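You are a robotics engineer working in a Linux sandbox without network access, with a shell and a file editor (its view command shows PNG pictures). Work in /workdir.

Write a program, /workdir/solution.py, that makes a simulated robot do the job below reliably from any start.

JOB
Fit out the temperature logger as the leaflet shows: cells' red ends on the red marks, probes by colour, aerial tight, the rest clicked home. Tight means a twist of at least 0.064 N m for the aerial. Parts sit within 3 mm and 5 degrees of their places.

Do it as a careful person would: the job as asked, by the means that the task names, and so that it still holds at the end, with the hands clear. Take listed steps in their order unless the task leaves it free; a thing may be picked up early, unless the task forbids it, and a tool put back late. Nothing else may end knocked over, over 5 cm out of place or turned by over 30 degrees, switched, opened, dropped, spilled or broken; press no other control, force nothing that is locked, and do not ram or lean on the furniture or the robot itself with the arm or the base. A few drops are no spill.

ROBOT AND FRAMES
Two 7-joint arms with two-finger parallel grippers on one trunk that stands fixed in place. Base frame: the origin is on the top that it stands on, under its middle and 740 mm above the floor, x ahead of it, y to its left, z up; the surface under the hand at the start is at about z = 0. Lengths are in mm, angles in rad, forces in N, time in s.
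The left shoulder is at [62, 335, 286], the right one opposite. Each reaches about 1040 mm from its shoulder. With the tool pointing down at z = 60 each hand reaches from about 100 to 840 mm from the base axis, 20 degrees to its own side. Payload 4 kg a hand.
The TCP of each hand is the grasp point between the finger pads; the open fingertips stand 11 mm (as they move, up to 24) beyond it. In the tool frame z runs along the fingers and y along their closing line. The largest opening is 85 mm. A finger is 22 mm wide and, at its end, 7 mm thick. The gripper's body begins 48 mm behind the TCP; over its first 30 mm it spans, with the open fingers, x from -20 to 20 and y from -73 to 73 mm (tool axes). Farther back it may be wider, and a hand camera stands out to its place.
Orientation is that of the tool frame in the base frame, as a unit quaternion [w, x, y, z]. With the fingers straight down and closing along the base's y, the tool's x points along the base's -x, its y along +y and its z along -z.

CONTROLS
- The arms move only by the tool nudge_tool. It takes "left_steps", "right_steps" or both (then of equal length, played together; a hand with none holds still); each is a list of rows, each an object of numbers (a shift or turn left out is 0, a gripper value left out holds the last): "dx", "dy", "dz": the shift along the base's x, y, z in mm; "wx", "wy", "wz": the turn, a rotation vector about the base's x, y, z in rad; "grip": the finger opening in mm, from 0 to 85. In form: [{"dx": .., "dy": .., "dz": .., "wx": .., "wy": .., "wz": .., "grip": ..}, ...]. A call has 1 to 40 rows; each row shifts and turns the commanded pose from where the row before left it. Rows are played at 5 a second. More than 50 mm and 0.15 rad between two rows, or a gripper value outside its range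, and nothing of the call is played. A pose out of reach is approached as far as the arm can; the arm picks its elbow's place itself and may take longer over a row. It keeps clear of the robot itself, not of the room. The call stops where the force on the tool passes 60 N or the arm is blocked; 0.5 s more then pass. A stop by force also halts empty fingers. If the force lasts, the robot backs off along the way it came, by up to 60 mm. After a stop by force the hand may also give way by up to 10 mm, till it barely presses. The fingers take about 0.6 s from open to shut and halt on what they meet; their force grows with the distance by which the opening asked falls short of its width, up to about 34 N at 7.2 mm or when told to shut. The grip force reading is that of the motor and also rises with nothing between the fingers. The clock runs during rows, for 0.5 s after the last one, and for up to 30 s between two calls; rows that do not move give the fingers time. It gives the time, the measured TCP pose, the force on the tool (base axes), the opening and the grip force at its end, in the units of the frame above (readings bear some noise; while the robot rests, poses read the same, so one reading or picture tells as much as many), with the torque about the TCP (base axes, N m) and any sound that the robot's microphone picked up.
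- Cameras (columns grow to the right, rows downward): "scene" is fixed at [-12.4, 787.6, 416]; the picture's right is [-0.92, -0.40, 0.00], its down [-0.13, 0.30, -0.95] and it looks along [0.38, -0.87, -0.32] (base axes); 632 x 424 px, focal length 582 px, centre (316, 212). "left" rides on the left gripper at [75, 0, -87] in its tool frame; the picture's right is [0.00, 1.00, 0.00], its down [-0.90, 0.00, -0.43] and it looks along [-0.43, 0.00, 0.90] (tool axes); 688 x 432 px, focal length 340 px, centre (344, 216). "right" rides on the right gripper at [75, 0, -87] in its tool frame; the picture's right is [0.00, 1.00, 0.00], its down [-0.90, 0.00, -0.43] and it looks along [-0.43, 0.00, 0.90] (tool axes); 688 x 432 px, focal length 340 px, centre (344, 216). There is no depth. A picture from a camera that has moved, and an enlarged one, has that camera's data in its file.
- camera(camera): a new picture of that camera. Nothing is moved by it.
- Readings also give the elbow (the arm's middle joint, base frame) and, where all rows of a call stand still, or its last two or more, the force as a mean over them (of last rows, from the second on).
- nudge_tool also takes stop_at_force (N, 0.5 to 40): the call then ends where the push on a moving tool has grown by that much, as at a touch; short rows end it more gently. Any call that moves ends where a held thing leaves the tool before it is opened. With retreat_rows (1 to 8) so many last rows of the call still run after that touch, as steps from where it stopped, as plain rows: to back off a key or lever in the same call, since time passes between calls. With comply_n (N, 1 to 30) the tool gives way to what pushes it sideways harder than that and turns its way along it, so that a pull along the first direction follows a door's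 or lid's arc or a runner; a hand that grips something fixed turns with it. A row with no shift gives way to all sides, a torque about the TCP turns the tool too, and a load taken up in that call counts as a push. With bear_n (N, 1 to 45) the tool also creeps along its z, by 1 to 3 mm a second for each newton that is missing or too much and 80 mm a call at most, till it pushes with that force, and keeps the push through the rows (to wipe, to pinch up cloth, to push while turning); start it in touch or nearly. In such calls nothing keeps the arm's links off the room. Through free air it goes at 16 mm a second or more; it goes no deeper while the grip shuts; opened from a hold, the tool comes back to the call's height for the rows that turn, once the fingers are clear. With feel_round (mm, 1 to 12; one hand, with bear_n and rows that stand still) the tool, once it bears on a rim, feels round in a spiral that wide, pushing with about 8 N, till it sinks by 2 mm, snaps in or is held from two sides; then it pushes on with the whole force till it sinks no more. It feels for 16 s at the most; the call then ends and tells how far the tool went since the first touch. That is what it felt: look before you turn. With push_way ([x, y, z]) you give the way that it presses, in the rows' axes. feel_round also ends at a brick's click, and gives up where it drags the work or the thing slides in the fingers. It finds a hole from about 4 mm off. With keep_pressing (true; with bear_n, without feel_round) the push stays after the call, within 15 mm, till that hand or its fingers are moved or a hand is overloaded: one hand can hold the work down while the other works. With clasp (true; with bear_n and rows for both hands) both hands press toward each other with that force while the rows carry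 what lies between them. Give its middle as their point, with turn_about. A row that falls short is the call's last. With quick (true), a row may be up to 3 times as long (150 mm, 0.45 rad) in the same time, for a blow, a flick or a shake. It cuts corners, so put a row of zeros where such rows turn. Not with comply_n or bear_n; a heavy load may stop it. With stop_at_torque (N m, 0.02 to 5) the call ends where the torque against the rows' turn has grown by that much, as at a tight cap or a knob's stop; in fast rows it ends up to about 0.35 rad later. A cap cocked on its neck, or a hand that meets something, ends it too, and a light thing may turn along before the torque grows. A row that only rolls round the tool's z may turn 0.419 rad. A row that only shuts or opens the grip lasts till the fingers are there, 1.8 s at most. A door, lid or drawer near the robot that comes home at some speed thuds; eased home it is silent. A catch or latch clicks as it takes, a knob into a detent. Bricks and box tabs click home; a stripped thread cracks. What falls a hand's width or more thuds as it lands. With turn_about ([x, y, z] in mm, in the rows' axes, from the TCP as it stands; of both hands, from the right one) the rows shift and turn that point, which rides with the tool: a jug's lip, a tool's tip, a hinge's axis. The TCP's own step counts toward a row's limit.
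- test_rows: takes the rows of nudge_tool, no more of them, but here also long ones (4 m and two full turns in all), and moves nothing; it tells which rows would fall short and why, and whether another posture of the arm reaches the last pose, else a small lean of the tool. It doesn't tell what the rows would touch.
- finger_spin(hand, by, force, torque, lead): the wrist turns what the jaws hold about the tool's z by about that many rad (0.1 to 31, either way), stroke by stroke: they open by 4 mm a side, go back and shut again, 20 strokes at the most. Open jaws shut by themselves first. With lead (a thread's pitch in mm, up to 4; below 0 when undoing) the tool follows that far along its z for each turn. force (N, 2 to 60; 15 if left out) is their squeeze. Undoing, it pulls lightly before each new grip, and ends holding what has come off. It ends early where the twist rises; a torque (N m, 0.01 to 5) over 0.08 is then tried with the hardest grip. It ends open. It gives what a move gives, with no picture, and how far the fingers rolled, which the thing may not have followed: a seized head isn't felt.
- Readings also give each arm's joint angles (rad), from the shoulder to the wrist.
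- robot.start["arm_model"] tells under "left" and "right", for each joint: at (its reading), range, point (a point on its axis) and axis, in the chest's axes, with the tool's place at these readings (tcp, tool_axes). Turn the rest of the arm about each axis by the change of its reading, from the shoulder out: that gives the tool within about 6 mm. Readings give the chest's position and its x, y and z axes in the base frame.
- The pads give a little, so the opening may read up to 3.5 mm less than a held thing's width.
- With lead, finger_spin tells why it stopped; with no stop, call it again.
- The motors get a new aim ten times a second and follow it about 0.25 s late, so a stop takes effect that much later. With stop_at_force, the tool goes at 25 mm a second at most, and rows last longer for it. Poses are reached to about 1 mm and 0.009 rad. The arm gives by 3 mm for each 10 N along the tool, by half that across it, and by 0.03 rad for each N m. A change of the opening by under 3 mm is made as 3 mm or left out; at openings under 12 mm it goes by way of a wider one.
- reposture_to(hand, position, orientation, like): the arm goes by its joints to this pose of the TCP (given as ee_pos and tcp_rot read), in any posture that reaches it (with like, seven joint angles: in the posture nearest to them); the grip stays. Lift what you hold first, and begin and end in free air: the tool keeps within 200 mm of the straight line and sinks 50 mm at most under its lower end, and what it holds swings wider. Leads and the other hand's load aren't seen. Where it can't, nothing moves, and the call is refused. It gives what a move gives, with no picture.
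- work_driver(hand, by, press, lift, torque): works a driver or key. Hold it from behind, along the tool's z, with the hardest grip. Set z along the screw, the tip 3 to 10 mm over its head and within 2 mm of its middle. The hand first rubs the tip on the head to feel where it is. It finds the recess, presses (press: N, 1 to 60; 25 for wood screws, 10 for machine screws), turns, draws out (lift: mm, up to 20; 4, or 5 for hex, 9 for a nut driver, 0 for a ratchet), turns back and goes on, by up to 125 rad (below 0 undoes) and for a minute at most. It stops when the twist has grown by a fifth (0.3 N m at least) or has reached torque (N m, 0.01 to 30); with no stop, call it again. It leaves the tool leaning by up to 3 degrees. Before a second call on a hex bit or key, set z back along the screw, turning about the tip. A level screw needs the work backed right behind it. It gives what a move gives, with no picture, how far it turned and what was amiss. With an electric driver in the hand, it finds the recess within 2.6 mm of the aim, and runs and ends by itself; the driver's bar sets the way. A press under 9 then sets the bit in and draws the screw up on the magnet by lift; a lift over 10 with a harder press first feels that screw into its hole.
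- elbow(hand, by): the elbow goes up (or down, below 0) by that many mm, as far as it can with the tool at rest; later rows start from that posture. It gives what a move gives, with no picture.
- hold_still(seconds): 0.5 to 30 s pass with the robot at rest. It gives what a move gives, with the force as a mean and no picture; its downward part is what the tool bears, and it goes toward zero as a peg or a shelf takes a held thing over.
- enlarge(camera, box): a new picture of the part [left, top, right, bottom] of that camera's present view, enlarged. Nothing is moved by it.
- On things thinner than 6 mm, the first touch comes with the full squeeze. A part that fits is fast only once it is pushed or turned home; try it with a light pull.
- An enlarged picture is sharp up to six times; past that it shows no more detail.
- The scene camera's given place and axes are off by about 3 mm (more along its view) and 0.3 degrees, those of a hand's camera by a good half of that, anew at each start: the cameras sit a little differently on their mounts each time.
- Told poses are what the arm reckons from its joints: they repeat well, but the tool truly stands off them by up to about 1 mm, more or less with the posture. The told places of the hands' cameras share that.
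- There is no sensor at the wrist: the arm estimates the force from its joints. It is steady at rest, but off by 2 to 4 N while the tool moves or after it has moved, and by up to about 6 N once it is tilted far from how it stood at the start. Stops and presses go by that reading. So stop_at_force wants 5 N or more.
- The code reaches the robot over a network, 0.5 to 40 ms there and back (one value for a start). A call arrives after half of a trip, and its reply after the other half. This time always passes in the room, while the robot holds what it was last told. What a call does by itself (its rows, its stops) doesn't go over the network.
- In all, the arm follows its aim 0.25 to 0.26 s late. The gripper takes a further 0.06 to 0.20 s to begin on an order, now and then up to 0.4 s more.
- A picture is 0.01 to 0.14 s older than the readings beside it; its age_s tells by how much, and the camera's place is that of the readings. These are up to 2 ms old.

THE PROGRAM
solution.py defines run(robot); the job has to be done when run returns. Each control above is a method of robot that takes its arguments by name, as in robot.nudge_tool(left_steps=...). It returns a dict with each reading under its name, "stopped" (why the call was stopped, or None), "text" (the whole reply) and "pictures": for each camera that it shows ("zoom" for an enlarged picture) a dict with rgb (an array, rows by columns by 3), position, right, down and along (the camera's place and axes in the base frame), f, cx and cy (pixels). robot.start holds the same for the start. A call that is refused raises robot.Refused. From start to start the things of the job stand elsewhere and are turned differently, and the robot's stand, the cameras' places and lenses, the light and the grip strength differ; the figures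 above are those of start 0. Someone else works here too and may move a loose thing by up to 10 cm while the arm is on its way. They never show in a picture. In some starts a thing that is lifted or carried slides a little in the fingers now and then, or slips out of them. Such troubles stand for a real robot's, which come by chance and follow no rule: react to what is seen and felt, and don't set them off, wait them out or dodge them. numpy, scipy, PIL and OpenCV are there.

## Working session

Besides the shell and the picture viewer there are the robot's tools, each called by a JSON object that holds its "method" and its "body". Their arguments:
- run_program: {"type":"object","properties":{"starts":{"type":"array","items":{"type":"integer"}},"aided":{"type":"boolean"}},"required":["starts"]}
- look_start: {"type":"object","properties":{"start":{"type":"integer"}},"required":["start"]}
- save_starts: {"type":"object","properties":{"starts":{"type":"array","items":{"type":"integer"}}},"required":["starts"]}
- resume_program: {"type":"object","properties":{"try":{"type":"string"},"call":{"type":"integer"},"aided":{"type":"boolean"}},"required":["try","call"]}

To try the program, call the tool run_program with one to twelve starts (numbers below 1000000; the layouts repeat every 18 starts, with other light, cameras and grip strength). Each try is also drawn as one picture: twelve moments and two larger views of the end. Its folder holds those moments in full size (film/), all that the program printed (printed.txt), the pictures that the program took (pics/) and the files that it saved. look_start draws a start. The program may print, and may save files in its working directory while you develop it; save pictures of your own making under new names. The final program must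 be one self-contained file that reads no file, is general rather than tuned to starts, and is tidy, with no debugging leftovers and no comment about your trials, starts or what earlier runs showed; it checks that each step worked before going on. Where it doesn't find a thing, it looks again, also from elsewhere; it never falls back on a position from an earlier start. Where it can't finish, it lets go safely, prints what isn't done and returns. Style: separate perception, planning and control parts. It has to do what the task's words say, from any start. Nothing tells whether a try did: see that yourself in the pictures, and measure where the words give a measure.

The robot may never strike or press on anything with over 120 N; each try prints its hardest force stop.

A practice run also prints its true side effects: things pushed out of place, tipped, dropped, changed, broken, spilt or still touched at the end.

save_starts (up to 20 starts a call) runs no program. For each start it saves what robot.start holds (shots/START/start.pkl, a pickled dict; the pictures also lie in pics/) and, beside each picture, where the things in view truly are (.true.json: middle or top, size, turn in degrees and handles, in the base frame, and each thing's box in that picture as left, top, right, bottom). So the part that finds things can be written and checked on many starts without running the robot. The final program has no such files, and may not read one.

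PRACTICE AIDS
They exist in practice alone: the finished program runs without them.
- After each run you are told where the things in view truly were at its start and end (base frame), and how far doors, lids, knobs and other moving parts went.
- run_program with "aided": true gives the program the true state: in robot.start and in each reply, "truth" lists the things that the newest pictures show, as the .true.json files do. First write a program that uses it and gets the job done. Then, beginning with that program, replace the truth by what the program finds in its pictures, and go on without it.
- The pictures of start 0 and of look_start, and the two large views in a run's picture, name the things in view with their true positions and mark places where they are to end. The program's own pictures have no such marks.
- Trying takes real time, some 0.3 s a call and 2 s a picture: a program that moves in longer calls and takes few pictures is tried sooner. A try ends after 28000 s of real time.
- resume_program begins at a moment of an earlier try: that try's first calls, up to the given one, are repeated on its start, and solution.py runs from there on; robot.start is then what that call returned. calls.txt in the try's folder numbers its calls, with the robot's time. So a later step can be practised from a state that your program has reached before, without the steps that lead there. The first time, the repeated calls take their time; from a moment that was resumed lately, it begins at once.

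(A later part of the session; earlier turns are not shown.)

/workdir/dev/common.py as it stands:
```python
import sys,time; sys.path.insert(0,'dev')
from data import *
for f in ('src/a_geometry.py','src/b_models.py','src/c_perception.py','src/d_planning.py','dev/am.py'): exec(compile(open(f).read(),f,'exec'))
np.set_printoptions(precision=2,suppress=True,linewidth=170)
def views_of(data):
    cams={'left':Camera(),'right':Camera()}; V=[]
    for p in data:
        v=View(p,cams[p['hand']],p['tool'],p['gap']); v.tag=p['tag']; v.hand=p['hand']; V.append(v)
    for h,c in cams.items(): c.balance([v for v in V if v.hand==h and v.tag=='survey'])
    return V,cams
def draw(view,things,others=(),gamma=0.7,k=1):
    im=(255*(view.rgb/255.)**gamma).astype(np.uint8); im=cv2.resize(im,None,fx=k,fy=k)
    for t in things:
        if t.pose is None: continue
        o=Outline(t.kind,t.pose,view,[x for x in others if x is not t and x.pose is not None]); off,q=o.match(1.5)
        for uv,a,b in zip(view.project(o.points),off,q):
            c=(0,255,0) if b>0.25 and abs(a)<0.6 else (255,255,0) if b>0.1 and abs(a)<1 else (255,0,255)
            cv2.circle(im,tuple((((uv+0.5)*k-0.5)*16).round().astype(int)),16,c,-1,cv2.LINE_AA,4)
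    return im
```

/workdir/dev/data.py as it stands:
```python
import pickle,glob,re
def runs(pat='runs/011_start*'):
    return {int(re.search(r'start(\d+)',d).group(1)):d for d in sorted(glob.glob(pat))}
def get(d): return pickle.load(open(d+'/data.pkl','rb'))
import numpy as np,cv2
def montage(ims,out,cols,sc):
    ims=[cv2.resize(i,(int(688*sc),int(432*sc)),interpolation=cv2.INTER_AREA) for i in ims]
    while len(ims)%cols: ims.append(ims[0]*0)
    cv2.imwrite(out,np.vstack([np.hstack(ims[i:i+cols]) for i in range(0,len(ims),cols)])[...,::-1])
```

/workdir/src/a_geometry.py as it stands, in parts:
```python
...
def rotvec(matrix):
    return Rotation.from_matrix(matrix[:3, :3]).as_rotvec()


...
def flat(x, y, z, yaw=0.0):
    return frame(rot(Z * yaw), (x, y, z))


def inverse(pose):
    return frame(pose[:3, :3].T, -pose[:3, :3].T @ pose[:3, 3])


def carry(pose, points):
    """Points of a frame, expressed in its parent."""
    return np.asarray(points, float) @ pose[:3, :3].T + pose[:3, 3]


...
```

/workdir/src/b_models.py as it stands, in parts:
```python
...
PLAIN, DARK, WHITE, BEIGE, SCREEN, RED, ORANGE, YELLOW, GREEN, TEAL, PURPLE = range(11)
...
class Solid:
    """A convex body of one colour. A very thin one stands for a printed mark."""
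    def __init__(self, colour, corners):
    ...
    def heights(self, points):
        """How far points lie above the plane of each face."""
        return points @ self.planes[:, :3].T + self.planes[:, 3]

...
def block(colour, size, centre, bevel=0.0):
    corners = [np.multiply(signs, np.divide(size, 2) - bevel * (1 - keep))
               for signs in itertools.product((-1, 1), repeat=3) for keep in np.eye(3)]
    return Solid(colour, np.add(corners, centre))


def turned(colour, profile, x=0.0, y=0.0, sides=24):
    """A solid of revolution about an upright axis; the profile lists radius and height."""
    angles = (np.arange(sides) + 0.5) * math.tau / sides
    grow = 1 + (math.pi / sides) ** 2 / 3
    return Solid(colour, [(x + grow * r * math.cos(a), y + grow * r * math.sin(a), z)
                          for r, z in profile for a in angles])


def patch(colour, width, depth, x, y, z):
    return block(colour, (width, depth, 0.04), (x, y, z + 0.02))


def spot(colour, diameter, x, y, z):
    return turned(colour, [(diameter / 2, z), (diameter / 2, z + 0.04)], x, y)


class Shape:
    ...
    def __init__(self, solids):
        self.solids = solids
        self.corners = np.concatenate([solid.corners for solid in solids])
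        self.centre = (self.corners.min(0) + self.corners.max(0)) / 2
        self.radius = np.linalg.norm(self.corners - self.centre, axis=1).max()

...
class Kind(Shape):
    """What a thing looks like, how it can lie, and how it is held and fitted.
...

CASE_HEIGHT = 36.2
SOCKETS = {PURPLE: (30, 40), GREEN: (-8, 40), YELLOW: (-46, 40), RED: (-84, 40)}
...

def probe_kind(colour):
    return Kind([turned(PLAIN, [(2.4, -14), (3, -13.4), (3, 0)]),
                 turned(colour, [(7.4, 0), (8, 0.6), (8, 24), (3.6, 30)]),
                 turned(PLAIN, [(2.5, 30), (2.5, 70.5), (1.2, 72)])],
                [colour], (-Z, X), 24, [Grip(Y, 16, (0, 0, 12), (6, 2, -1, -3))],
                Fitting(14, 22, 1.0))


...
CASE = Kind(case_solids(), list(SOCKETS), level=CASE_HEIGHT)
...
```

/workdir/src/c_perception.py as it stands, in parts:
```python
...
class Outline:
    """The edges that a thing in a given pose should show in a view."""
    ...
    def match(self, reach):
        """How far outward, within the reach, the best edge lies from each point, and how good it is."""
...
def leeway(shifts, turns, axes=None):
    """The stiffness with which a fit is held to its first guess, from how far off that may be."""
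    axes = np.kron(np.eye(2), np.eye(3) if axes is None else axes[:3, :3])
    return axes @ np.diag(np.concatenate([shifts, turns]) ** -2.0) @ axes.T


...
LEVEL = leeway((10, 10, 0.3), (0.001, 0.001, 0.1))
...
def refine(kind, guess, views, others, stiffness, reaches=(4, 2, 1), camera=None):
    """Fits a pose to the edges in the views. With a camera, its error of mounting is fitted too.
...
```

View /workdir/start0/pics/000_scene.png

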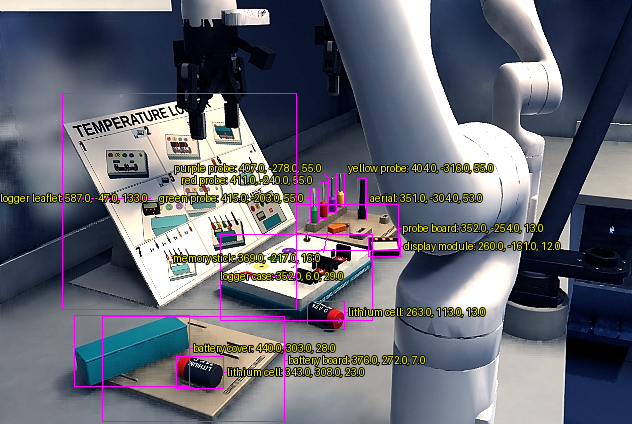

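{"method": "run_program", "body": {"starts": [27,28,29,30,31,32,33,34,35], "aided": true}}

```text
start 27: the program ran to its end; ended at 169 s after 71 calls; force stops 0; side effects: none; picture: runs/012_start27/film.png
truly, at the start (base frame, mm): logger case middle [299.0, 4.0, 29.0], turned 162.0 degrees; lithium cell middle [317.0, 276.0, 23.0], turned -5.0 degrees; lithium cell middle [267.0, 214.0, 23.0], turned -67.0 degrees; battery cover middle [392.0, 280.0, 26.0], turned -108.0 degrees; display module middle [255.0, -238.0, 17.0], turned -90.0 degrees; memory stick middle [452.0, -241.0, 6.0], turned -4.0 degrees; aerial middle [361.0, -319.0, 53.0], turned -89.0 degrees; red probe middle [413.0, -249.0, 55.0], turned -89.0 degrees; yellow probe middle [415.0, -325.0, 55.0], turned -89.0 degrees; green probe middle [412.0, -211.0, 55.0], turned -89.0 degrees; purple probe middle [414.0, -287.0, 55.0], turned -89.0 degrees; logger leaflet middle [587.0, 116.0, 133.0], turned -81.0 degrees; probe board middle [356.0, -269.0, 13.0], turned -89.0 degrees; battery board middle [349.0, 238.0, 7.0], turned -95.0 degrees
truly, at the end (base frame, mm): logger case middle [299.0, 4.0, 29.0], turned 162.0 degrees; lithium cell middle [317.0, 276.0, 23.0], turned -5.0 degrees; lithium cell middle [267.0, 214.0, 23.0], turned -67.0 degrees; battery cover middle [392.0, 280.0, 26.0], turned -108.0 degrees; display module middle [255.0, -238.0, 17.0], turned -90.0 degrees; memory stick middle [452.0, -241.0, 6.0], turned -4.0 degrees; aerial middle [361.0, -319.0, 53.0], turned -89.0 degrees; red probe middle [413.0, -249.0, 55.0], turned -89.0 degrees; yellow probe middle [415.0, -325.0, 55.0], turned -89.0 degrees; green probe middle [412.0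, -211.0, 55.0], turned -89.0 degrees; purple probe middle [414.0, -287.0, 55.0], turned -89.0 degrees
lithium cell 0.1
lithium cell2 0.1
battery cover 0.1
SHORT left [324.1 198.7 190.7] [322.53 197.25 192.85] [1.19, 0.155, 0.833, 2.161, -0.143, 0.883, -2.367]
display module 0.1
memory stick 0.21
aerial 0.0
purple probe 0.0
green probe 0.0
done 168.7

start 28: the program ran to its end; ended at 123 s after 66 calls; force stops 0; side effects: none; picture: runs/012_start28/film.png
truly, at the start (base frame, mm): logger case middle [301.0, 90.0, 29.0], turned -79.0 degrees; lithium cell middle [392.0, 478.0, 13.0], turned -20.0 degrees; lithium cell middle [342.0, 271.0, 23.0], turned 12.0 degrees; battery cover middle [425.0, 382.0, 28.0], turned -103.0 degrees; display module middle [321.0, -151.0, 22.0], turned 146.0 degrees; memory stick middle [457.0, -183.0, 6.0], turned 11.0 degrees; aerial middle [364.0, -198.0, 53.0], turned -88.0 degrees; red probe middle [416.0, -127.0, 55.0], turned -88.0 degrees; yellow probe middle [418.0, -203.0, 55.0], turned -88.0 degrees; green probe middle [414.0, -89.0, 55.0], turned -88.0 degrees; purple probe middle [417.0, -165.0, 55.0], turned -88.0 degrees; logger leaflet middle [582.0, 164.0, 133.0], turned -87.0 degrees; probe board middle [358.0, -148.0, 13.0], turned -88.0 degrees; battery board middle [365.0, 350.0, 7.0], turned -89.0 degrees
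truly, at the end (base frame, mm): logger case middle [301.0, 90.0, 29.0], turned -79.0 degrees; lithium cell middle [392.0, 478.0, 13.0], turned -20.0 degrees; lithium cell middle [342.0, 271.0, 23.0], turned 12.0 degrees; battery cover middle [425.0, 382.0, 28.0], turned -103.0 degrees; display module middle [321.0, -151.0, 22.0], turned 146.0 degrees; memory stick middle [457.0, -183.0, 6.0], turned 11.0 degrees; aerial middle [364.0, -198.0, 53.0], turned -88.0 degrees; red probe middle [416.0, -127.0, 55.0], turned -88.0 degrees; yellow probe middle [418.0, -203.0, 55.0], turned -88.0 degrees; green probe middle [414.0, -89.0, 55.0], turned -88.0 degrees; purple probe middle [417.0, -165.0, 55.0], turned -88.0 degrees; battery board middle [365.0, 350.0, 7.0], turned -89.0 degrees
lithium cell 0.0
lithium cell2 0.0
battery cover 0.0
display module 0.0
memory stick 0.21
aerial 0.0
purple probe 0.0
green probe 0.0
done 123.1

start 29: the program ran to its end; ended at 126 s after 67 calls; force stops 0; side effects: none; picture: runs/012_start29/film.png
truly, at the start (base frame, mm): logger case middle [322.0, 122.0, 29.0], turned 141.0 degrees; lithium cell middle [336.0, 421.0, 23.0], turned 15.0 degrees; lithium cell middle [335.0, 312.0, 23.0], turned 179.0 degrees; battery cover middle [446.0, 367.0, 26.0], turned 166.0 degrees; display module middle [351.0, -102.0, 22.0], turned -70.0 degrees; memory stick middle [389.0, -55.0, 9.0], turned 13.0 degrees; aerial middle [351.0, -214.0, 53.0], turned -89.0 degrees; red probe middle [404.0, -144.0, 55.0], turned -89.0 degrees; yellow probe middle [406.0, -220.0, 55.0], turned -89.0 degrees; green probe middle [403.0, -106.0, 55.0], turned -89.0 degrees; purple probe middle [405.0, -182.0, 55.0], turned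 -89.0 degrees; logger leaflet middle [607.0, 67.0, 133.0], turned -94.0 degrees; probe board middle [347.0, -164.0, 13.0], turned -89.0 degrees; battery board middle [370.0, 346.0, 7.0], turned -91.0 degrees
truly, at the end (base frame, mm): logger case middle [322.0, 122.0, 29.0], turned 141.0 degrees; lithium cell middle [336.0, 421.0, 23.0], turned 15.0 degrees; lithium cell middle [335.0, 312.0, 23.0], turned 179.0 degrees; battery cover middle [446.0, 367.0, 26.0], turned 166.0 degrees; display module middle [351.0, -102.0, 22.0], turned -70.0 degrees; memory stick middle [389.0, -55.0, 9.0], turned 13.0 degrees; aerial middle [351.0, -214.0, 53.0], turned -89.0 degrees; red probe middle [404.0, -144.0, 55.0], turned -89.0 degrees; yellow probe middle [406.0, -220.0, 55.0], turned -89.0 degrees; green probe middle [403.0, -106.0, 55.0], turned -89.0 degrees; purple probe middle [405.0, -182.0, 55.0], turned -89.0 degrees; battery board middle [370.0, 346.0, 7.0], turned -91.0 degrees
lithium cell 0.11
lithium cell2 0.0
battery cover 0.0
display module 0.0
memory stick 0.0
aerial 0.0
purple probe 0.0
green probe 0.0
done 125.8

start 30: the program ran to its end; ended at 177 s after 73 calls; force stops 0; side effects: none; picture: runs/012_start30/film.png
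truly, at the start (base frame, mm): logger case middle [304.0, 76.0, 29.0], turned -72.0 degrees; lithium cell middle [282.0, 422.0, 23.0], turned 131.0 degrees; lithium cell middle [277.0, 359.0, 23.0], turned -2.0 degrees; battery cover middle [370.0, 395.0, 26.0], turned -72.0 degrees; display module middle [318.0, -100.0, 22.0], turned 77.0 degrees; memory stick middle [268.0, -274.0, 6.0], turned 114.0 degrees; aerial middle [312.0, -205.0, 53.0], turned -90.0 degrees; red probe middle [366.0, -136.0, 55.0], turned -90.0 degrees; yellow probe middle [366.0, -212.0, 55.0], turned -90.0 degrees; green probe middle [366.0, -98.0, 55.0], turned -90.0 degrees; purple probe middle [366.0, -174.0, 55.0], turned -90.0 degrees; logger leaflet middle [538.0, 114.0, 133.0], turned -89.0 degrees; probe board middle [308.0, -155.0, 13.0], turned -90.0 degrees; battery board middle [318.0, 349.0, 7.0], turned -89.0 degrees
truly, at the end (base frame, mm): logger case middle [304.0, 76.0, 29.0], turned -72.0 degrees; lithium cell middle [282.0, 422.0, 23.0], turned 131.0 degrees; lithium cell middle [277.0, 359.0, 23.0], turned -2.0 degrees; battery cover middle [370.0, 395.0, 26.0], turned -72.0 degrees; display module middle [318.0, -100.0, 22.0], turned 77.0 degrees; memory stick middle [268.0, -274.0, 6.0], turned 114.0 degrees; aerial middle [312.0, -205.0, 53.0], turned -90.0 degrees; red probe middle [366.0, -136.0, 55.0], turned -90.0 degrees; yellow probe middle [366.0, -212.0, 55.0], turned -90.0 degrees; green probe middle [366.0, -98.0, 55.0], turned -90.0 degrees; purple probe middle [366.0, -174.0, 55.0], turned -90.0 degrees; battery board middle [318.0, 349.0, 7.0], turned -89.0 degrees
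lithium cell 0.1
SHORT left [284.1 333.7 133.8] [282.11 331.15 132.55] [-0.093, 0.12, -0.075, 2.428, 0.012, 0.597, -2.615]
lithium cell2 0.11
battery cover 0.1
display module 0.0
memory stick 0.0
aerial 0.1
purple probe 0.11
green probe 0.1
done 177.2

start 31: the program ran to its end; ended at 144 s after 67 calls; force stops 0; side effects: none; picture: runs/012_start31/film.png
truly, at the start (base frame, mm): logger case middle [191.0, -31.0, 29.0], turned 17.0 degrees; lithium cell middle [231.0, 441.0, 13.0], turned -166.0 degrees; battery cover middle [322.0, 233.0, 26.0], turned -95.0 degrees; display module middle [274.0, -197.0, 22.0], turned -99.0 degrees; aerial middle [285.0, -296.0, 53.0], turned -84.0 degrees; red probe middle [331.0, -222.0, 55.0], turned -84.0 degrees; yellow probe middle [339.0, -298.0, 55.0], turned -84.0 degrees; green probe middle [327.0, -184.0, 55.0], turned -84.0 degrees; purple probe middle [335.0, -260.0, 55.0], turned -84.0 degrees; logger leaflet middle [522.0, 86.0, 133.0], turned -87.0 degrees; probe board middle [275.0, -247.0, 13.0], turned -84.0 degrees
truly, at the end (base frame, mm): logger case middle [191.0, -31.0, 29.0], turned 17.0 degrees; lithium cell middle [231.0, 441.0, 13.0], turned -166.0 degrees; lithium cell middle [251.0, 168.0, 23.0], turned -174.0 degrees; battery cover middle [322.0, 233.0, 26.0], turned -95.0 degrees; display module middle [274.0, -197.0, 22.0], turned -99.0 degrees; memory stick middle [151.0, -220.0, 6.0], turned -4.0 degrees; aerial middle [285.0, -296.0, 53.0], turned -84.0 degrees; red probe middle [331.0, -222.0, 55.0], turned -84.0 degrees; yellow probe middle [339.0, -298.0, 55.0], turned -84.0 degrees; green probe middle [327.0, -184.0, 55.0], turned -84.0 degrees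; purple probe middle [335.0, -260.0, 55.0], turned -84.0 degrees
SHORT left [242.7  49.1 216.6] [241.6   50.64 214.  ] [3.06, -0.667, 1.531, 2.012, 0.71, 1.253, 1.869]
SHORT left [242.   48.2 216.5] [ 176.77 -133.64  214.  ] [3.058, -0.606, 1.588, 2.011, 0.658, 1.204, 1.934]
SHORT left [230.1  47.7 216.8] [109.23  32.64 214.  ] [3.061, -0.572, 1.595, 2.026, 0.625, 1.176, 1.557]
SHORT left [231.8  45.4 217.1] [ 236.4  -115.64  214.  ] [3.061, -0.604, 1.566, 2.026, 0.658, 1.192, 1.456]
lithium cell 0.34
lithium cell2 0.21
SHORT left [253.3  82.3 132.9] [251.11  77.15 132.55] [3.06, -0.864, 1.593, 2.211, 0.979, 1.161, 1.408]
battery cover 0.16
display module 0.0
memory stick 1.88
NO WAY right [  40.71 -172.85  216.72]
aerial 0.0
purple probe 0.0
green probe 0.0
done 144.2

start 32: the program ran to its end; ended at 138 s after 67 calls; force stops 0; side effects: none; picture: runs/012_start32/film.png
truly, at the start (base frame, mm): logger case middle [289.0, -28.0, 29.0], turned -136.0 degrees; lithium cell middle [277.0, 285.0, 23.0], turned -2.0 degrees; lithium cell middle [255.0, 124.0, 13.0], turned 149.0 degrees; battery cover middle [401.0, 225.0, 22.0], turned -95.0 degrees; display module middle [222.0, -238.0, 22.0], turned 128.0 degrees; memory stick middle [407.0, -321.0, 10.0], turned -87.0 degrees; aerial middle [309.0, -312.0, 53.0], turned -85.0 degrees; red probe middle [357.0, -238.0, 55.0], turned -85.0 degrees; yellow probe middle [363.0, -314.0, 55.0], turned -85.0 degrees; green probe middle [354.0, -201.0, 55.0], turned -85.0 degrees; purple probe middle [360.0, -276.0, 55.0], turned -85.0 degrees; logger leaflet middle [565.0, 0.0, 133.0], turned -95.0 degrees; probe board middle [301.0, -262.0, 13.0], turned -85.0 degrees
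truly, at the end (base frame, mm): logger case middle [289.0, -28.0, 29.0], turned -136.0 degrees; lithium cell middle [277.0, 285.0, 23.0], turned -2.0 degrees; lithium cell middle [255.0, 124.0, 13.0], turned 149.0 degrees; battery cover middle [401.0, 225.0, 22.0], turned -95.0 degrees; display module middle [222.0, -238.0, 22.0], turned 128.0 degrees; memory stick middle [407.0, -321.0, 10.0], turned -87.0 degrees; aerial middle [309.0, -312.0, 53.0], turned -85.0 degrees; red probe middle [357.0, -238.0, 55.0], turned -85.0 degrees; yellow probe middle [363.0, -314.0, 55.0], turned -85.0 degrees; green probe middle [354.0, -201.0, 55.0], turned -85.0 degrees; purple probe middle [360.0, -276.0, 55.0], turned -85.0 degrees
lithium cell 0.02
lithium cell2 0.0
battery cover 0.1
display module 0.73
memory stick 0.0
aerial 0.0
purple probe 0.0
green probe 0.0
done 137.8

start 33: the program ran to its end; ended at 171 s after 72 calls; force stops 0; side effects: none; picture: runs/012_start33/film.png
truly, at the start (base frame, mm): logger case middle [249.0, 23.0, 29.0], turned 149.0 degrees; lithium cell middle [279.0, 340.0, 23.0], turned 0.0 degrees; lithium cell middle [249.0, 241.0, 23.0], turned 160.0 degrees; battery cover middle [335.0, 244.0, 28.0], turned -113.0 degrees; display module middle [299.0, -204.0, 22.0], turned -125.0 degrees; memory stick middle [283.0, -295.0, 16.0], turned -78.0 degrees; aerial middle [325.0, -262.0, 53.0], turned -78.0 degrees; red probe middle [364.0, -184.0, 55.0], turned -78.0 degrees; yellow probe middle [380.0, -258.0, 55.0], turned -78.0 degrees; green probe middle [357.0, -147.0, 55.0], turned -78.0 degrees; purple probe middle [372.0, -221.0, 55.0], turned -78.0 degrees; logger leaflet middle [537.0, 151.0,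 133.0], turned -86.0 degrees; probe board middle [311.0, -214.0, 13.0], turned -78.0 degrees
truly, at the end (base frame, mm): logger case middle [249.0, 23.0, 29.0], turned 149.0 degrees; lithium cell middle [279.0, 340.0, 23.0], turned 0.0 degrees; lithium cell middle [249.0, 241.0, 23.0], turned 160.0 degrees; battery cover middle [335.0, 244.0, 28.0], turned -113.0 degrees; display module middle [299.0, -204.0, 22.0], turned -125.0 degrees; memory stick middle [283.0, -295.0, 16.0], turned -78.0 degrees; aerial middle [325.0, -262.0, 53.0], turned -78.0 degrees; red probe middle [364.0, -184.0, 55.0], turned -78.0 degrees; yellow probe middle [380.0, -258.0, 55.0], turned -78.0 degrees; green probe middle [357.0, -147.0, 55.0], turned -78.0 degrees; purple probe middle [372.0, -221.0, 55.0], turned -78.0 degrees; battery board middle [313.0, 305.0, 7.0], turned -90.0 degrees
lithium cell 0.0
lithium cell2 0.11
battery cover 0.11
display module 0.0
memory stick 0.0
aerial 0.11
purple probe 0.0
green probe 0.0
done 171.2

start 34: the program ran to its end; ended at 124 s after 66 calls; force stops 0; side effects: none; picture: runs/012_start34/film.png
truly, at the start (base frame, mm): logger case middle [284.0, 68.0, 29.0], turned -78.0 degrees; lithium cell middle [298.0, 401.0, 23.0], turned -7.0 degrees; lithium cell middle [339.0, 291.0, 23.0], turned 83.0 degrees; battery cover middle [365.0, 409.0, 28.0], turned -92.0 degrees; display module middle [333.0, -109.0, 22.0], turned 94.0 degrees; memory stick middle [275.0, -209.0, 35.0], turned -95.0 degrees; aerial middle [327.0, -214.0, 53.0], turned -95.0 degrees; red probe middle [387.0, -150.0, 55.0], turned -95.0 degrees; yellow probe middle [380.0, -226.0, 55.0], turned -95.0 degrees; green probe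 middle [390.0, -112.0, 55.0], turned -95.0 degrees; purple probe middle [383.0, -188.0, 55.0], turned -95.0 degrees; probe board middle [327.0, -164.0, 13.0], turned -95.0 degrees; logger leaflet middle [552.0, 42.0, 133.0], turned -85.0 degrees; battery board middle [328.0, 362.0, 7.0], turned -97.0 degrees
truly, at the end (base frame, mm): logger case middle [284.0, 68.0, 29.0], turned -78.0 degrees; lithium cell middle [298.0, 401.0, 23.0], turned -7.0 degrees; lithium cell middle [339.0, 291.0, 23.0], turned 83.0 degrees; battery cover middle [365.0, 409.0, 28.0], turned -92.0 degrees; display module middle [333.0, -109.0, 22.0], turned 94.0 degrees; memory stick middle [275.0, -209.0, 35.0], turned -95.0 degrees; aerial middle [327.0, -214.0, 53.0], turned -95.0 degrees; red probe middle [387.0, -150.0, 55.0], turned -95.0 degrees; yellow probe middle [380.0, -226.0, 55.0], turned -95.0 degrees; green probe middle [390.0, -112.0, 55.0], turned -95.0 degrees; purple probe middle [383.0, -188.0, 55.0], turned -95.0 degrees; battery board middle [328.0, 362.0, 7.0], turned -97.0 degrees
lithium cell 0.0
lithium cell2 0.0
battery cover 0.0
display module 0.0
memory stick 0.0
aerial 0.1
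purple probe 0.0
green probe 0.0
done 124.0

start 35: the program ran to its end; ended at 137 s after 68 calls; force stops 0; side effects: none; picture: runs/012_start35/film.png
truly, at the start (base frame, mm): logger case middle [271.0, 109.0, 29.0], turned 22.0 degrees; lithium cell middle [344.0, 391.0, 23.0], turned -2.0 degrees; lithium cell middle [378.0, 237.0, 13.0], turned -128.0 degrees; battery cover middle [447.0, 422.0, 27.0], turned 122.0 degrees; display module middle [254.0, -124.0, 12.0], turned 51.0 degrees; memory stick middle [354.0, -188.0, 16.0], turned 106.0 degrees; aerial middle [381.0, -221.0, 53.0], turned -85.0 degrees; red probe middle [428.0, -148.0, 55.0], turned -85.0 degrees; yellow probe middle [435.0, -223.0, 55.0], turned -85.0 degrees; green probe middle [425.0, -110.0, 55.0], turned -85.0 degrees; purple probe middle [432.0, -185.0, 55.0], turned -85.0 degrees; logger leaflet middle [620.0, 95.0, 133.0], turned -91.0 degrees; probe board middle [372.0, -172.0, 13.0], turned -85.0 degrees; battery board middle [378.0, 355.0, 7.0], turned -92.0 degrees
truly, at the end (base frame, mm): logger case middle [271.0, 109.0, 29.0], turned 22.0 degrees; lithium cell middle [344.0, 391.0, 23.0], turned -2.0 degrees; lithium cell middle [378.0, 237.0, 13.0], turned -128.0 degrees; battery cover middle [447.0, 422.0, 27.0], turned 122.0 degrees; display module middle [254.0, -124.0, 12.0], turned 51.0 degrees; memory stick middle [354.0, -188.0, 16.0], turned 106.0 degrees; aerial middle [381.0, -221.0, 53.0], turned -85.0 degrees; red probe middle [428.0, -148.0, 55.0], turned -85.0 degrees; yellow probe middle [435.0, -223.0, 55.0], turned -85.0 degrees; green probe middle [425.0, -110.0, 55.0], turned -85.0 degrees; purple probe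 middle [432.0, -185.0, 55.0], turned -85.0 degrees; battery board middle [378.0, 355.0, 7.0], turned -92.0 degrees
lithium cell 0.11
lithium cell2 0.11
battery cover 0.0
display module 0.11
memory stick 0.0
aerial 0.1
purple probe 0.0
green probe 0.0
done 137.0
```

```bash
cd /workdir && sed -i "s#runs/011_start\*#runs/01[12]_start*#" dev/data.py && cat > dev/t7.py <<'EOF'
exec(open('dev/common.py').read())
s=int(sys.argv[1]); tag=sys.argv[2]
data,T=get(runs()[s]); V,cams=views_of(data)
ims=[(255*(v.rgb/255.)**0.7).astype(np.uint8) for v in V if v.tag==tag]
montage(ims[:4],'view/a.png',2,1)
EOF
python3 dev/t7.py 27 case
```

```text
(no output)
```

View /workdir/view/a.png

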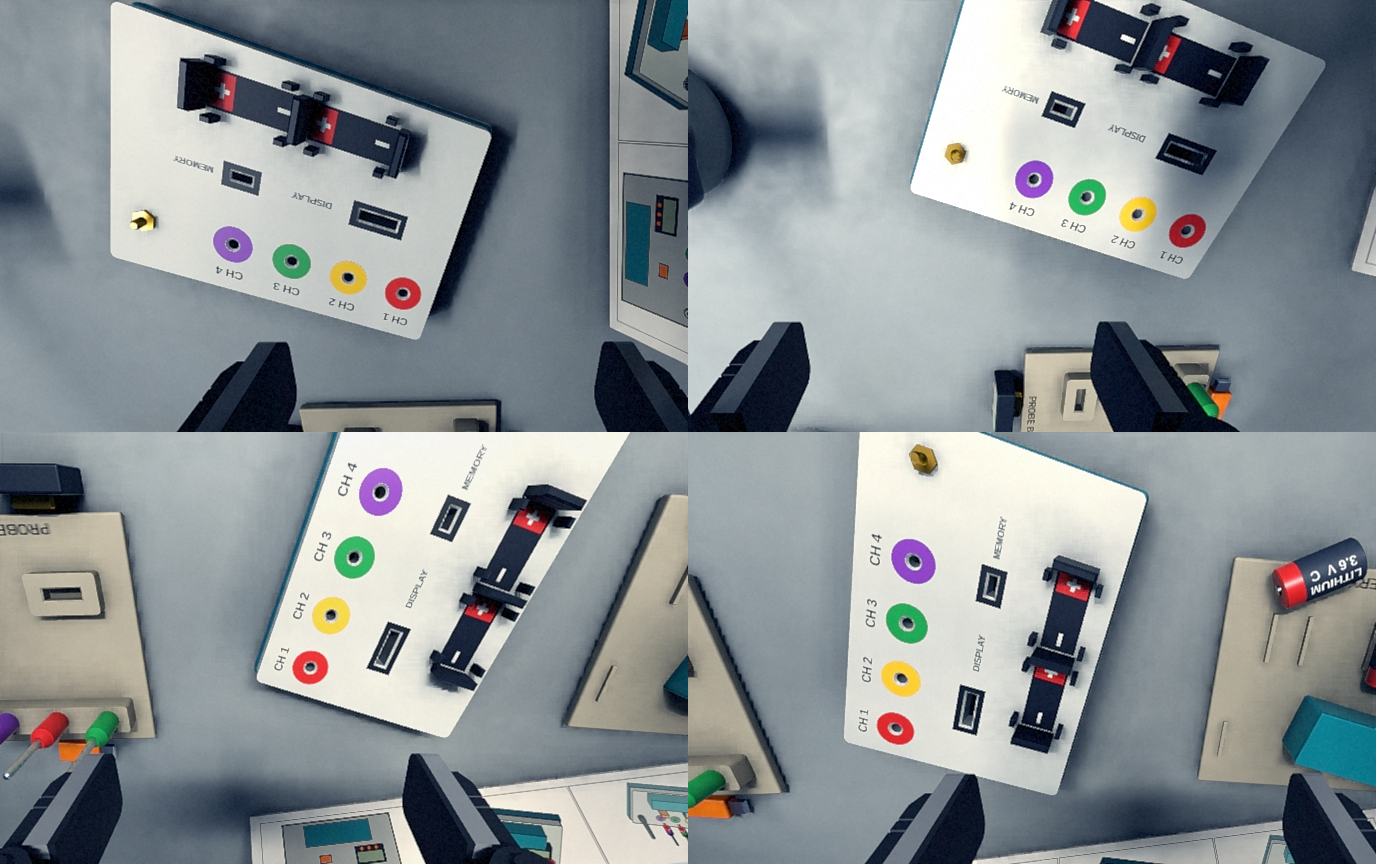

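```bash
cd /workdir && cat > dev/t8.py <<'EOF'
exec(open('dev/common.py').read())
# regress residuals per solid
acc={}; camE=[]
for s,d in runs().items():
    data,T=get(d); V,cams=views_of(data)
    t=T['logger case']; P=flat(*t['centre'][:2],CASE_HEIGHT,math.radians(t['yaw']))
    for h in ('left','right'):
        C=[v for v in V if v.tag=='case' and v.hand==h]
        if len(C)<4 or s==31 and h=='left': continue
        Q=refine(CASE,P,C,[],LEVEL,(4,2,1),cams[h]); e=cams[h].error; camE.append([*e[:3,3],*rotvec(e)*1000,*(Q-P)[:3,3]])
        for v in C:
            q=refine(CASE,Q,[v],[],leeway((1,1,1),(1e-4,1e-4,.02)),(1.5,))
            o=Outline(CASE,q,v,[]); off,ql=o.match(2.0)
            p=carry(inverse(q),o.points); n=o.outward@q[:3,:3]
            hs=np.array([np.abs(so.heights(p).max(1)) for so in CASE.solids])+10*(np.array([so.colour for so in CASE.solids])[:,None]!=o.inside)
            for i,k in enumerate(hs.argmin(0)):
                if ql[i]>0.15: acc.setdefault(k,[]).append([*p[i],*n[i],off[i]])
camE=np.array(camE); print('cam mean',camE.mean(0),'\n sd',camE.std(0))
pickle.dump(acc,open('dev/acc.pkl','wb'))
for k in sorted(acc):
    a=np.array(acc[k]); so=CASE.solids[k]; p=a[:,:3]-so.centre; n=a[:,3:6]; half=(so.corners.max(0)-so.corners.min(0))/2
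    top=(a[:,2]>so.centre[2]) | (half[2]<0.1)
    M=np.c_[n[:,0],n[:,1],n[:,2]*top,n[:,0]*np.clip(p[:,0]/half[0],-1,1),n[:,1]*np.clip(p[:,1]/half[1],-1,1)]
    w=np.ones(len(a))
    for it in range(8):
        x=np.linalg.solve((M.T*w)@M+0.5*np.eye(5),(M.T*w)@a[:,6]); r=M@x-a[:,6]; w=1/(1+(r/0.3)**2)**2
    print(k,so.colour,so.centre.round(1),(2*half).round(1),len(a),'shift',x[:3],'grow',2*x[3:],'mad %.2f'%np.median(np.abs(r)))
EOF
time python3 dev/t8.py
```

```text
cam mean [ 0.32 -0.16 -1.24 -1.08 -0.48  0.1  -0.04 -0.45 -0.02] 
 sd [1.33 1.15 1.9  3.02 2.9  1.84 1.24 1.22 0.05]
0 2 [ 0.  0. -6.] [214. 154.  12.] 19803 shift [-0.02 -1.77  1.69] grow [-2.88 -3.37] mad 0.22
1 0 [  0.    0.  -24.1] [214.  154.   24.2] 2584 shift [-0.11  1.12 -0.03] grow [-0.   -1.58] mad 0.97
2 1 [-55.  -5.   0.] [35. 17.  0.] 4404 shift [-0.35  0.2   0.27] grow [-0.51 -0.5 ] mad 0.11
3 1 [30. -5.  0.] [22.7 15.2  0. ] 3246 shift [-0.07  0.09  0.58] grow [-0.37 -0.29] mad 0.10
4 0 [84.  40.   1.5] [12.3 14.2  3. ] 1355 shift [0.19 0.16 0.78] grow [-0.53 -0.5 ] mad 0.29
5 0 [84.  40.   7.5] [6. 6. 9.] 286 shift [-0.29  0.17 -0.7 ] grow [ 0.14 -0.24] mad 0.27
6 10 [30. 40.  0.] [24.9 24.9  0. ] 3517 shift [0.01 0.2  0.55] grow [-0.26 -0.27] mad 0.10
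7 8 [-8. 40.  0.] [24.9 24.9  0. ] 3529 shift [-0.11  0.26  0.46] grow [-0.3  -0.31] mad 0.10
8 7 [-46.  40.   0.] [24.9 24.9  0. ] 3379 shift [-0.24  0.32  0.33] grow [-0.37 -0.39] mad 0.13
9 5 [-84.  40.   0.] [24.9 24.9  0. ] 2946 shift [-0.37  0.37  0.3 ] grow [-0.47 -0.42] mad 0.16
10 1 [-57.4 -51.   10.5] [ 5.4 24.6 21. ] 2520 shift [-0.28  0.04 -1.79] grow [-0.57  0.26] mad 0.16
11 1 [ -0.3 -51.   10.5] [ 5.4 24.6 21. ] 2266 shift [-0.04 -0.03 -1.28] grow [-0.37  0.16] mad 0.24
12 1 [ 56.8 -51.   10.5] [ 5.4 24.6 21. ] 2711 shift [ 0.07 -0.03 -1.27] grow [-0.03  0.04] mad 0.16
13 1 [ 28.2 -51.    0. ] [50. 22.  0.] 3802 shift [ 0.74 -0.06  0.4 ] grow [ 0.62 -0.36] mad 0.14
14 5 [ 45.5 -51.    0.1] [13.5 19.   0. ] 2245 shift [0.54 0.   0.72] grow [ 0.11 -0.32] mad 0.18
15 1 [  8.1 -66.3   8. ] [ 6.   3.3 16. ] 1004 shift [ 0.1   0.06 -3.6 ] grow [-0.33 -0.  ] mad 0.13
16 1 [  8.1 -35.7   8. ] [ 6.   3.3 16. ] 960 shift [ 0.18 -0.08 -2.75] grow [-0.4 -0. ] mad 0.15
17 1 [ 48.3 -66.3   8. ] [ 6.   3.3 16. ] 1038 shift [ 0.12 -0.   -3.43] grow [-0.3  -0.09] mad 0.18
18 1 [ 48.3 -35.7   8. ] [ 6.   3.3 16. ] 1101 shift [ 0.14 -0.11 -3.09] grow [-0.36 -0.06] mad 0.18
19 1 [-28.8 -51.    0. ] [50. 22.  0.] 3813 shift [ 0.72 -0.02  0.2 ] grow [ 0.96 -0.31] mad 0.11
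20 5 [-11.5 -51.    0.1] [13.5 19.   0. ] 1989 shift [ 0.35 -0.01  0.59] grow [ 0.08 -0.21] mad 0.17
21 1 [-48.9 -66.3   8. ] [ 6.   3.3 16. ] 1023 shift [-0.09  0.13 -3.66] grow [-0.42  0.02] mad 0.18
22 1 [-48.9 -35.7   8. ] [ 6.   3.3 16. ] 987 shift [-0.05 -0.04 -2.87] grow [-0.4   0.05] mad 0.17
23 1 [ -8.7 -66.3   8. ] [ 6.   3.3 16. ] 1000 shift [-0.05  0.06 -3.6 ] grow [-0.3   0.02] mad 0.15
24 1 [ -8.7 -35.7   8. ] [ 6.   3.3 16. ] 1105 shift [-0.05 -0.06 -3.42] grow [-0.29  0.01] mad 0.13
real	0m16.481s
user	0m23.802s
sys	0m0.436s
```

```bash
cd /workdir && cat > dev/fitmodel.py <<'EOF'
# generic model fit: adjusts each solid's shift, top and size from edge residuals
def residuals(kind,q,v,others,acc,reach=2.0):
    o=Outline(kind,q,v,others); off,ql=o.match(reach)
    if not len(off): return
    p=carry(inverse(q),o.points); n=o.outward@q[:3,:3]
    hs=np.array([np.abs(so.heights(p).max(1)) for so in kind.solids])+10*(np.array([so.colour for so in kind.solids])[:,None]!=o.inside)
    for i,k in enumerate(hs.argmin(0)):
        if ql[i]>0.15: acc.setdefault(k,[]).append([*p[i],*n[i],off[i]])
def update(kind,acc,width=0.3):
    out=[]
    for k,so in enumerate(kind.solids):
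        if k not in acc or len(acc[k])<30: out.append(so); continue
        a=np.array(acc[k]); p=a[:,:3]-so.centre; n=a[:,3:6]; half=(so.corners.max(0)-so.corners.min(0))/2
        topw=lambda z: np.ones_like(z) if half[2]<0.1 else np.clip((z-so.centre[2])/half[2]/2+.5,0,1)
        M=np.c_[n[:,0],n[:,1],n[:,2]*topw(a[:,2]),n[:,0]*p[:,0]/half[0],n[:,1]*p[:,1]/half[1]]
        w=np.ones(len(a))
        for it in range(8):
            x=np.linalg.solve((M.T*w)@M+0.5*np.eye(5),(M.T*w)@a[:,6]); r=M@x-a[:,6]; w=1/(1+(r/width)**2)**2
        c=so.corners.copy(); c[:,:2]+=x[:2]+(c[:,:2]-so.centre[:2])/half[:2]*x[3:]; c[:,2]+=x[2]*topw(so.corners[:,2])
        s2=Solid(so.colour,c); s2.n=len(a); s2.mad=np.median(np.abs(r)); out.append(s2)
    return out
def report(solids):
    for k,so in enumerate(solids): print(k,so.colour,so.centre[:2].round(2),'z',so.corners[:,2].min().round(1),so.corners[:,2].max().round(2),np.ptp(so.corners,axis=0)[:2].round(2),getattr(so,'n',0),'%.2f'%getattr(so,'mad',0))
EOF
cat > dev/t8.py <<'EOF'
exec(open('dev/common.py').read()); exec(open('dev/fitmodel.py').read())
def rounded(colour,w,d,r,z0,z1,x=0,y=0):
    return Solid(colour,[(x+sx*(w/2-r+r*math.cos(a)),y+sy*(d/2-r+r*math.sin(a)),z) for sx in(-1,1) for sy in (-1,1) for a in np.linspace(0,np.pi/2,4) for z in (z0,z1)])
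sol=list(CASE.solids); sol[0]=rounded(WHITE,211,151,3,-2,0,0,-1.5); sol[1]=rounded(PLAIN,210,150,3,-36,-2,0,-1.5)
K=Kind(sol,[],level=CASE_HEIGHT)
D=[]
for s,d in runs().items():
    data,T=get(d); V,cams=views_of(data)
    t=T['logger case']; P=flat(*t['centre'][:2],CASE_HEIGHT,math.radians(t['yaw']))
    for h in ('left','right'):
        C=[v for v in V if v.tag=='case' and v.hand==h]
        if len(C)<4 or s==31 and h=='left': continue
        D.append([P,P,C,cams[h]])
for it in range(6):
    acc={}; E=[]
    for e in D:
        P,Q,C,cam=e
        Q=e[1]=refine(K,P if it==0 else Q,C,[],leeway((10,10,3),(.001,.001,.1)),(4,2,1) if it==0 else (1.5,1),cam)
        E.append([*cam.error[:3,3],*rotvec(cam.error)*1000,*(inverse(P)@Q)[:3,3]])
        for v in C:
            q=refine(K,Q,[v],[],leeway((.3,.3,.3),(1e-4,1e-4,.002)),(1.5,))
            residuals(K,q,v,[],acc)
    sol=update(K,acc); off=np.mean([so.centre for so in sol[6:10]],0)-(-27,40,0.02)
    for so in sol: 
        n,m=getattr(so,'n',0),getattr(so,'mad',0); so.__init__(so.colour,so.corners-off); 
    K=Kind(sol,[],level=CASE_HEIGHT)
    E=np.array(E); print('cam mean',E.mean(0),' sd',E.std(0))
report(sol)
EOF
time python3 dev/t8.py
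```

```text
cam mean [ 0.18 -0.16 -0.3   0.21 -0.01  0.21  0.    1.41 -0.39]  sd [0.9  0.76 0.87 2.29 1.67 1.99 0.69 0.78 1.32]
cam mean [ 0.19 -0.13  0.01  0.58  0.05  0.09 -0.09  1.69 -0.2 ]  sd [0.88 0.68 0.65 1.92 1.59 1.99 0.69 0.77 1.67]
cam mean [ 0.21 -0.11  0.    0.5  -0.02  0.09 -0.09  1.68 -0.04]  sd [0.89 0.68 0.6  1.85 1.6  1.96 0.7  0.77 1.77]
cam mean [ 0.22 -0.09 -0.01  0.46 -0.05  0.06 -0.08  1.67  0.08]  sd [0.89 0.69 0.59 1.82 1.6  1.95 0.7  0.77 1.8 ]
cam mean [ 0.23 -0.07 -0.02  0.47 -0.07  0.04 -0.08  1.66  0.15]  sd [0.9  0.69 0.59 1.79 1.59 1.95 0.7  0.77 1.81]
cam mean [ 0.23 -0.05 -0.02  0.5  -0.07  0.04 -0.08  1.65  0.19]  sd [0.9  0.69 0.59 1.8  1.59 1.95 0.7  0.77 1.81]
0 2 [ 0.04 -1.98] z -2.8 -0.16 [210.47 150.4 ] 25311 0.06
1 0 [ 0.05 -1.89] z -36.8 -2.42 [210.53 145.07] 2517 0.29
2 1 [-55.01  -5.01] z -0.0 -0.01 [34.47 16.46] 4359 0.07
3 1 [30.02 -5.02] z -0.0 0.03 [22.28 14.88] 3224 0.07
4 0 [84.07 40.01] z -0.8 3.25 [11.75 13.52] 1184 0.15
5 0 [83.94 40.04] z 2.2 10.12 [5.98 5.78] 213 0.15
6 10 [30.02 40.  ] z 0.0 0.05 [24.61 24.65] 3470 0.06
7 8 [-8. 40.] z 0.0 0.05 [24.58 24.6 ] 3466 0.06
8 7 [-46.  40.] z -0.0 0.01 [24.51 24.51] 3345 0.07
9 5 [-84.01  40.  ] z 0.0 0.05 [24.45 24.43] 2901 0.07
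10 1 [-57.21 -51.05] z -0.8 18.74 [ 4.92 24.81] 2353 0.12
11 1 [ -0.2  -51.08] z -0.8 18.98 [ 4.93 24.75] 1965 0.15
12 1 [ 57.   -51.03] z -0.8 18.75 [ 5.44 24.63] 2204 0.09
13 1 [ 29.29 -51.05] z 0.0 0.05 [50.57 21.57] 3628 0.08
14 5 [ 46.09 -51.05] z 0.0 0.08 [13.43 18.69] 2245 0.09
15 1 [  8.49 -66.25] z -0.8 11.63 [5.71 3.3 ] 967 0.10
16 1 [  8.49 -35.84] z -0.8 11.98 [5.64 3.24] 932 0.11
17 1 [ 48.58 -66.29] z -0.8 11.58 [5.78 3.23] 907 0.11
18 1 [ 48.56 -35.85] z -0.8 11.97 [5.72 3.25] 983 0.10
19 1 [-27.74 -51.04] z -0.0 0.02 [50.43 21.57] 3796 0.08
20 5 [-10.88 -51.05] z 0.1 0.1 [13.55 18.73] 2029 0.07
21 1 [-48.54 -66.28] z -0.8 11.53 [5.73 3.28] 942 0.10
22 1 [-48.54 -35.84] z -0.8 11.93 [5.69 3.28] 931 0.10
23 1 [ -8.48 -66.24] z -0.8 11.63 [5.67 3.34] 932 0.11
24 1 [ -8.48 -35.84] z -0.8 11.87 [5.7  3.25] 1048 0.10
real	0m52.993s
user	1m25.417s
sys	0m1.094s
```

```bash
cd /workdir && python3 - <<'EOF'
s=open('src/b_models.py').read()
a=s.index('CASE_HEIGHT = 36.2'); b=s.index('def probe_kind')
s=s[:a]+'''CASE_HEIGHT = 36.0
SOCKETS = {PURPLE: (30, 40), GREEN: (-8, 40), YELLOW: (-46, 40), RED: (-84, 40)}
DISPLAY_SLOT, STICK_SLOT, STUD, BAY_Y, BAY_XS = (-55, -5), (30, -5), (84, 40), -51, (28.5, -28.5)


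def case_solids():
    solids = [slab(WHITE, (210.4, 150.4, 2.5), (0, -2, -1.25), 3),
              slab(PLAIN, (210, 150, CASE_HEIGHT - 2.5), (0, -2, -1.25 - CASE_HEIGHT / 2), 3),
              patch(DARK, 34.5, 16.5, *DISPLAY_SLOT, 0), patch(DARK, 22.3, 14.9, *STICK_SLOT, 0),
              turned(PLAIN, [(6.2, 0), (6.2, 3.3)], *STUD, 6), turned(PLAIN, [(3, 3), (3, 10.5)], *STUD)]
    solids += [spot(colour, 24.6, x, y, 0) for colour, (x, y) in SOCKETS.items()]
    solids += [block(DARK, (5.2, 24.7, 19), (x, BAY_Y, 9.5)) for x in (-57.1, 0, 57.1)]
    for x in BAY_XS:
        solids += [patch(DARK, 50.5, 21.6, x + 0.8, BAY_Y, 0), patch(RED, 13.5, 18.7, x + 17.6, BAY_Y, 0.04)]
        solids += [block(DARK, (5.7, 3.3, 12), (x + dx, BAY_Y + dy, 6))
                   for dx in (-20, 20) for dy in (-15.2, 15.2)]
    return solids


'''+s[b:]
s=s.replace('''def turned(colour''','''def slab(colour, size, centre, radius):
    """A block whose upright edges are rounded."""
    width, depth, height = np.divide(size, 2) - (radius, radius, 0)
    arc = [(width + radius * math.cos(a), depth + radius * math.sin(a), height)
           for a in np.linspace(0, math.pi / 2, 4)]
    return Solid(colour, [np.multiply(signs, point) + centre for point in arc
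                          for signs in itertools.product((-1, 1), repeat=3)])


def turned(colour''',1)
open('src/b_models.py','w').write(s)
EOF
cat > dev/t7.py <<'EOF'
exec(open('dev/common.py').read())
tag=sys.argv[1]; ims=[]
for s,d in runs().items():
    if len(sys.argv)>2 and str(s) not in sys.argv[2:]: continue
    data,T=get(d)
    ims+=[(255*(p['rgb']/255.)**0.6).astype(np.uint8) for p in data if p['tag']==tag][:1 if len(sys.argv)==2 else 2]
montage(ims,'view/a.png',4 if len(ims)>6 else 2,0.55 if len(ims)>6 else 1)
EOF
python3 dev/t7.py 'display module'
```

```text
(no output)
```

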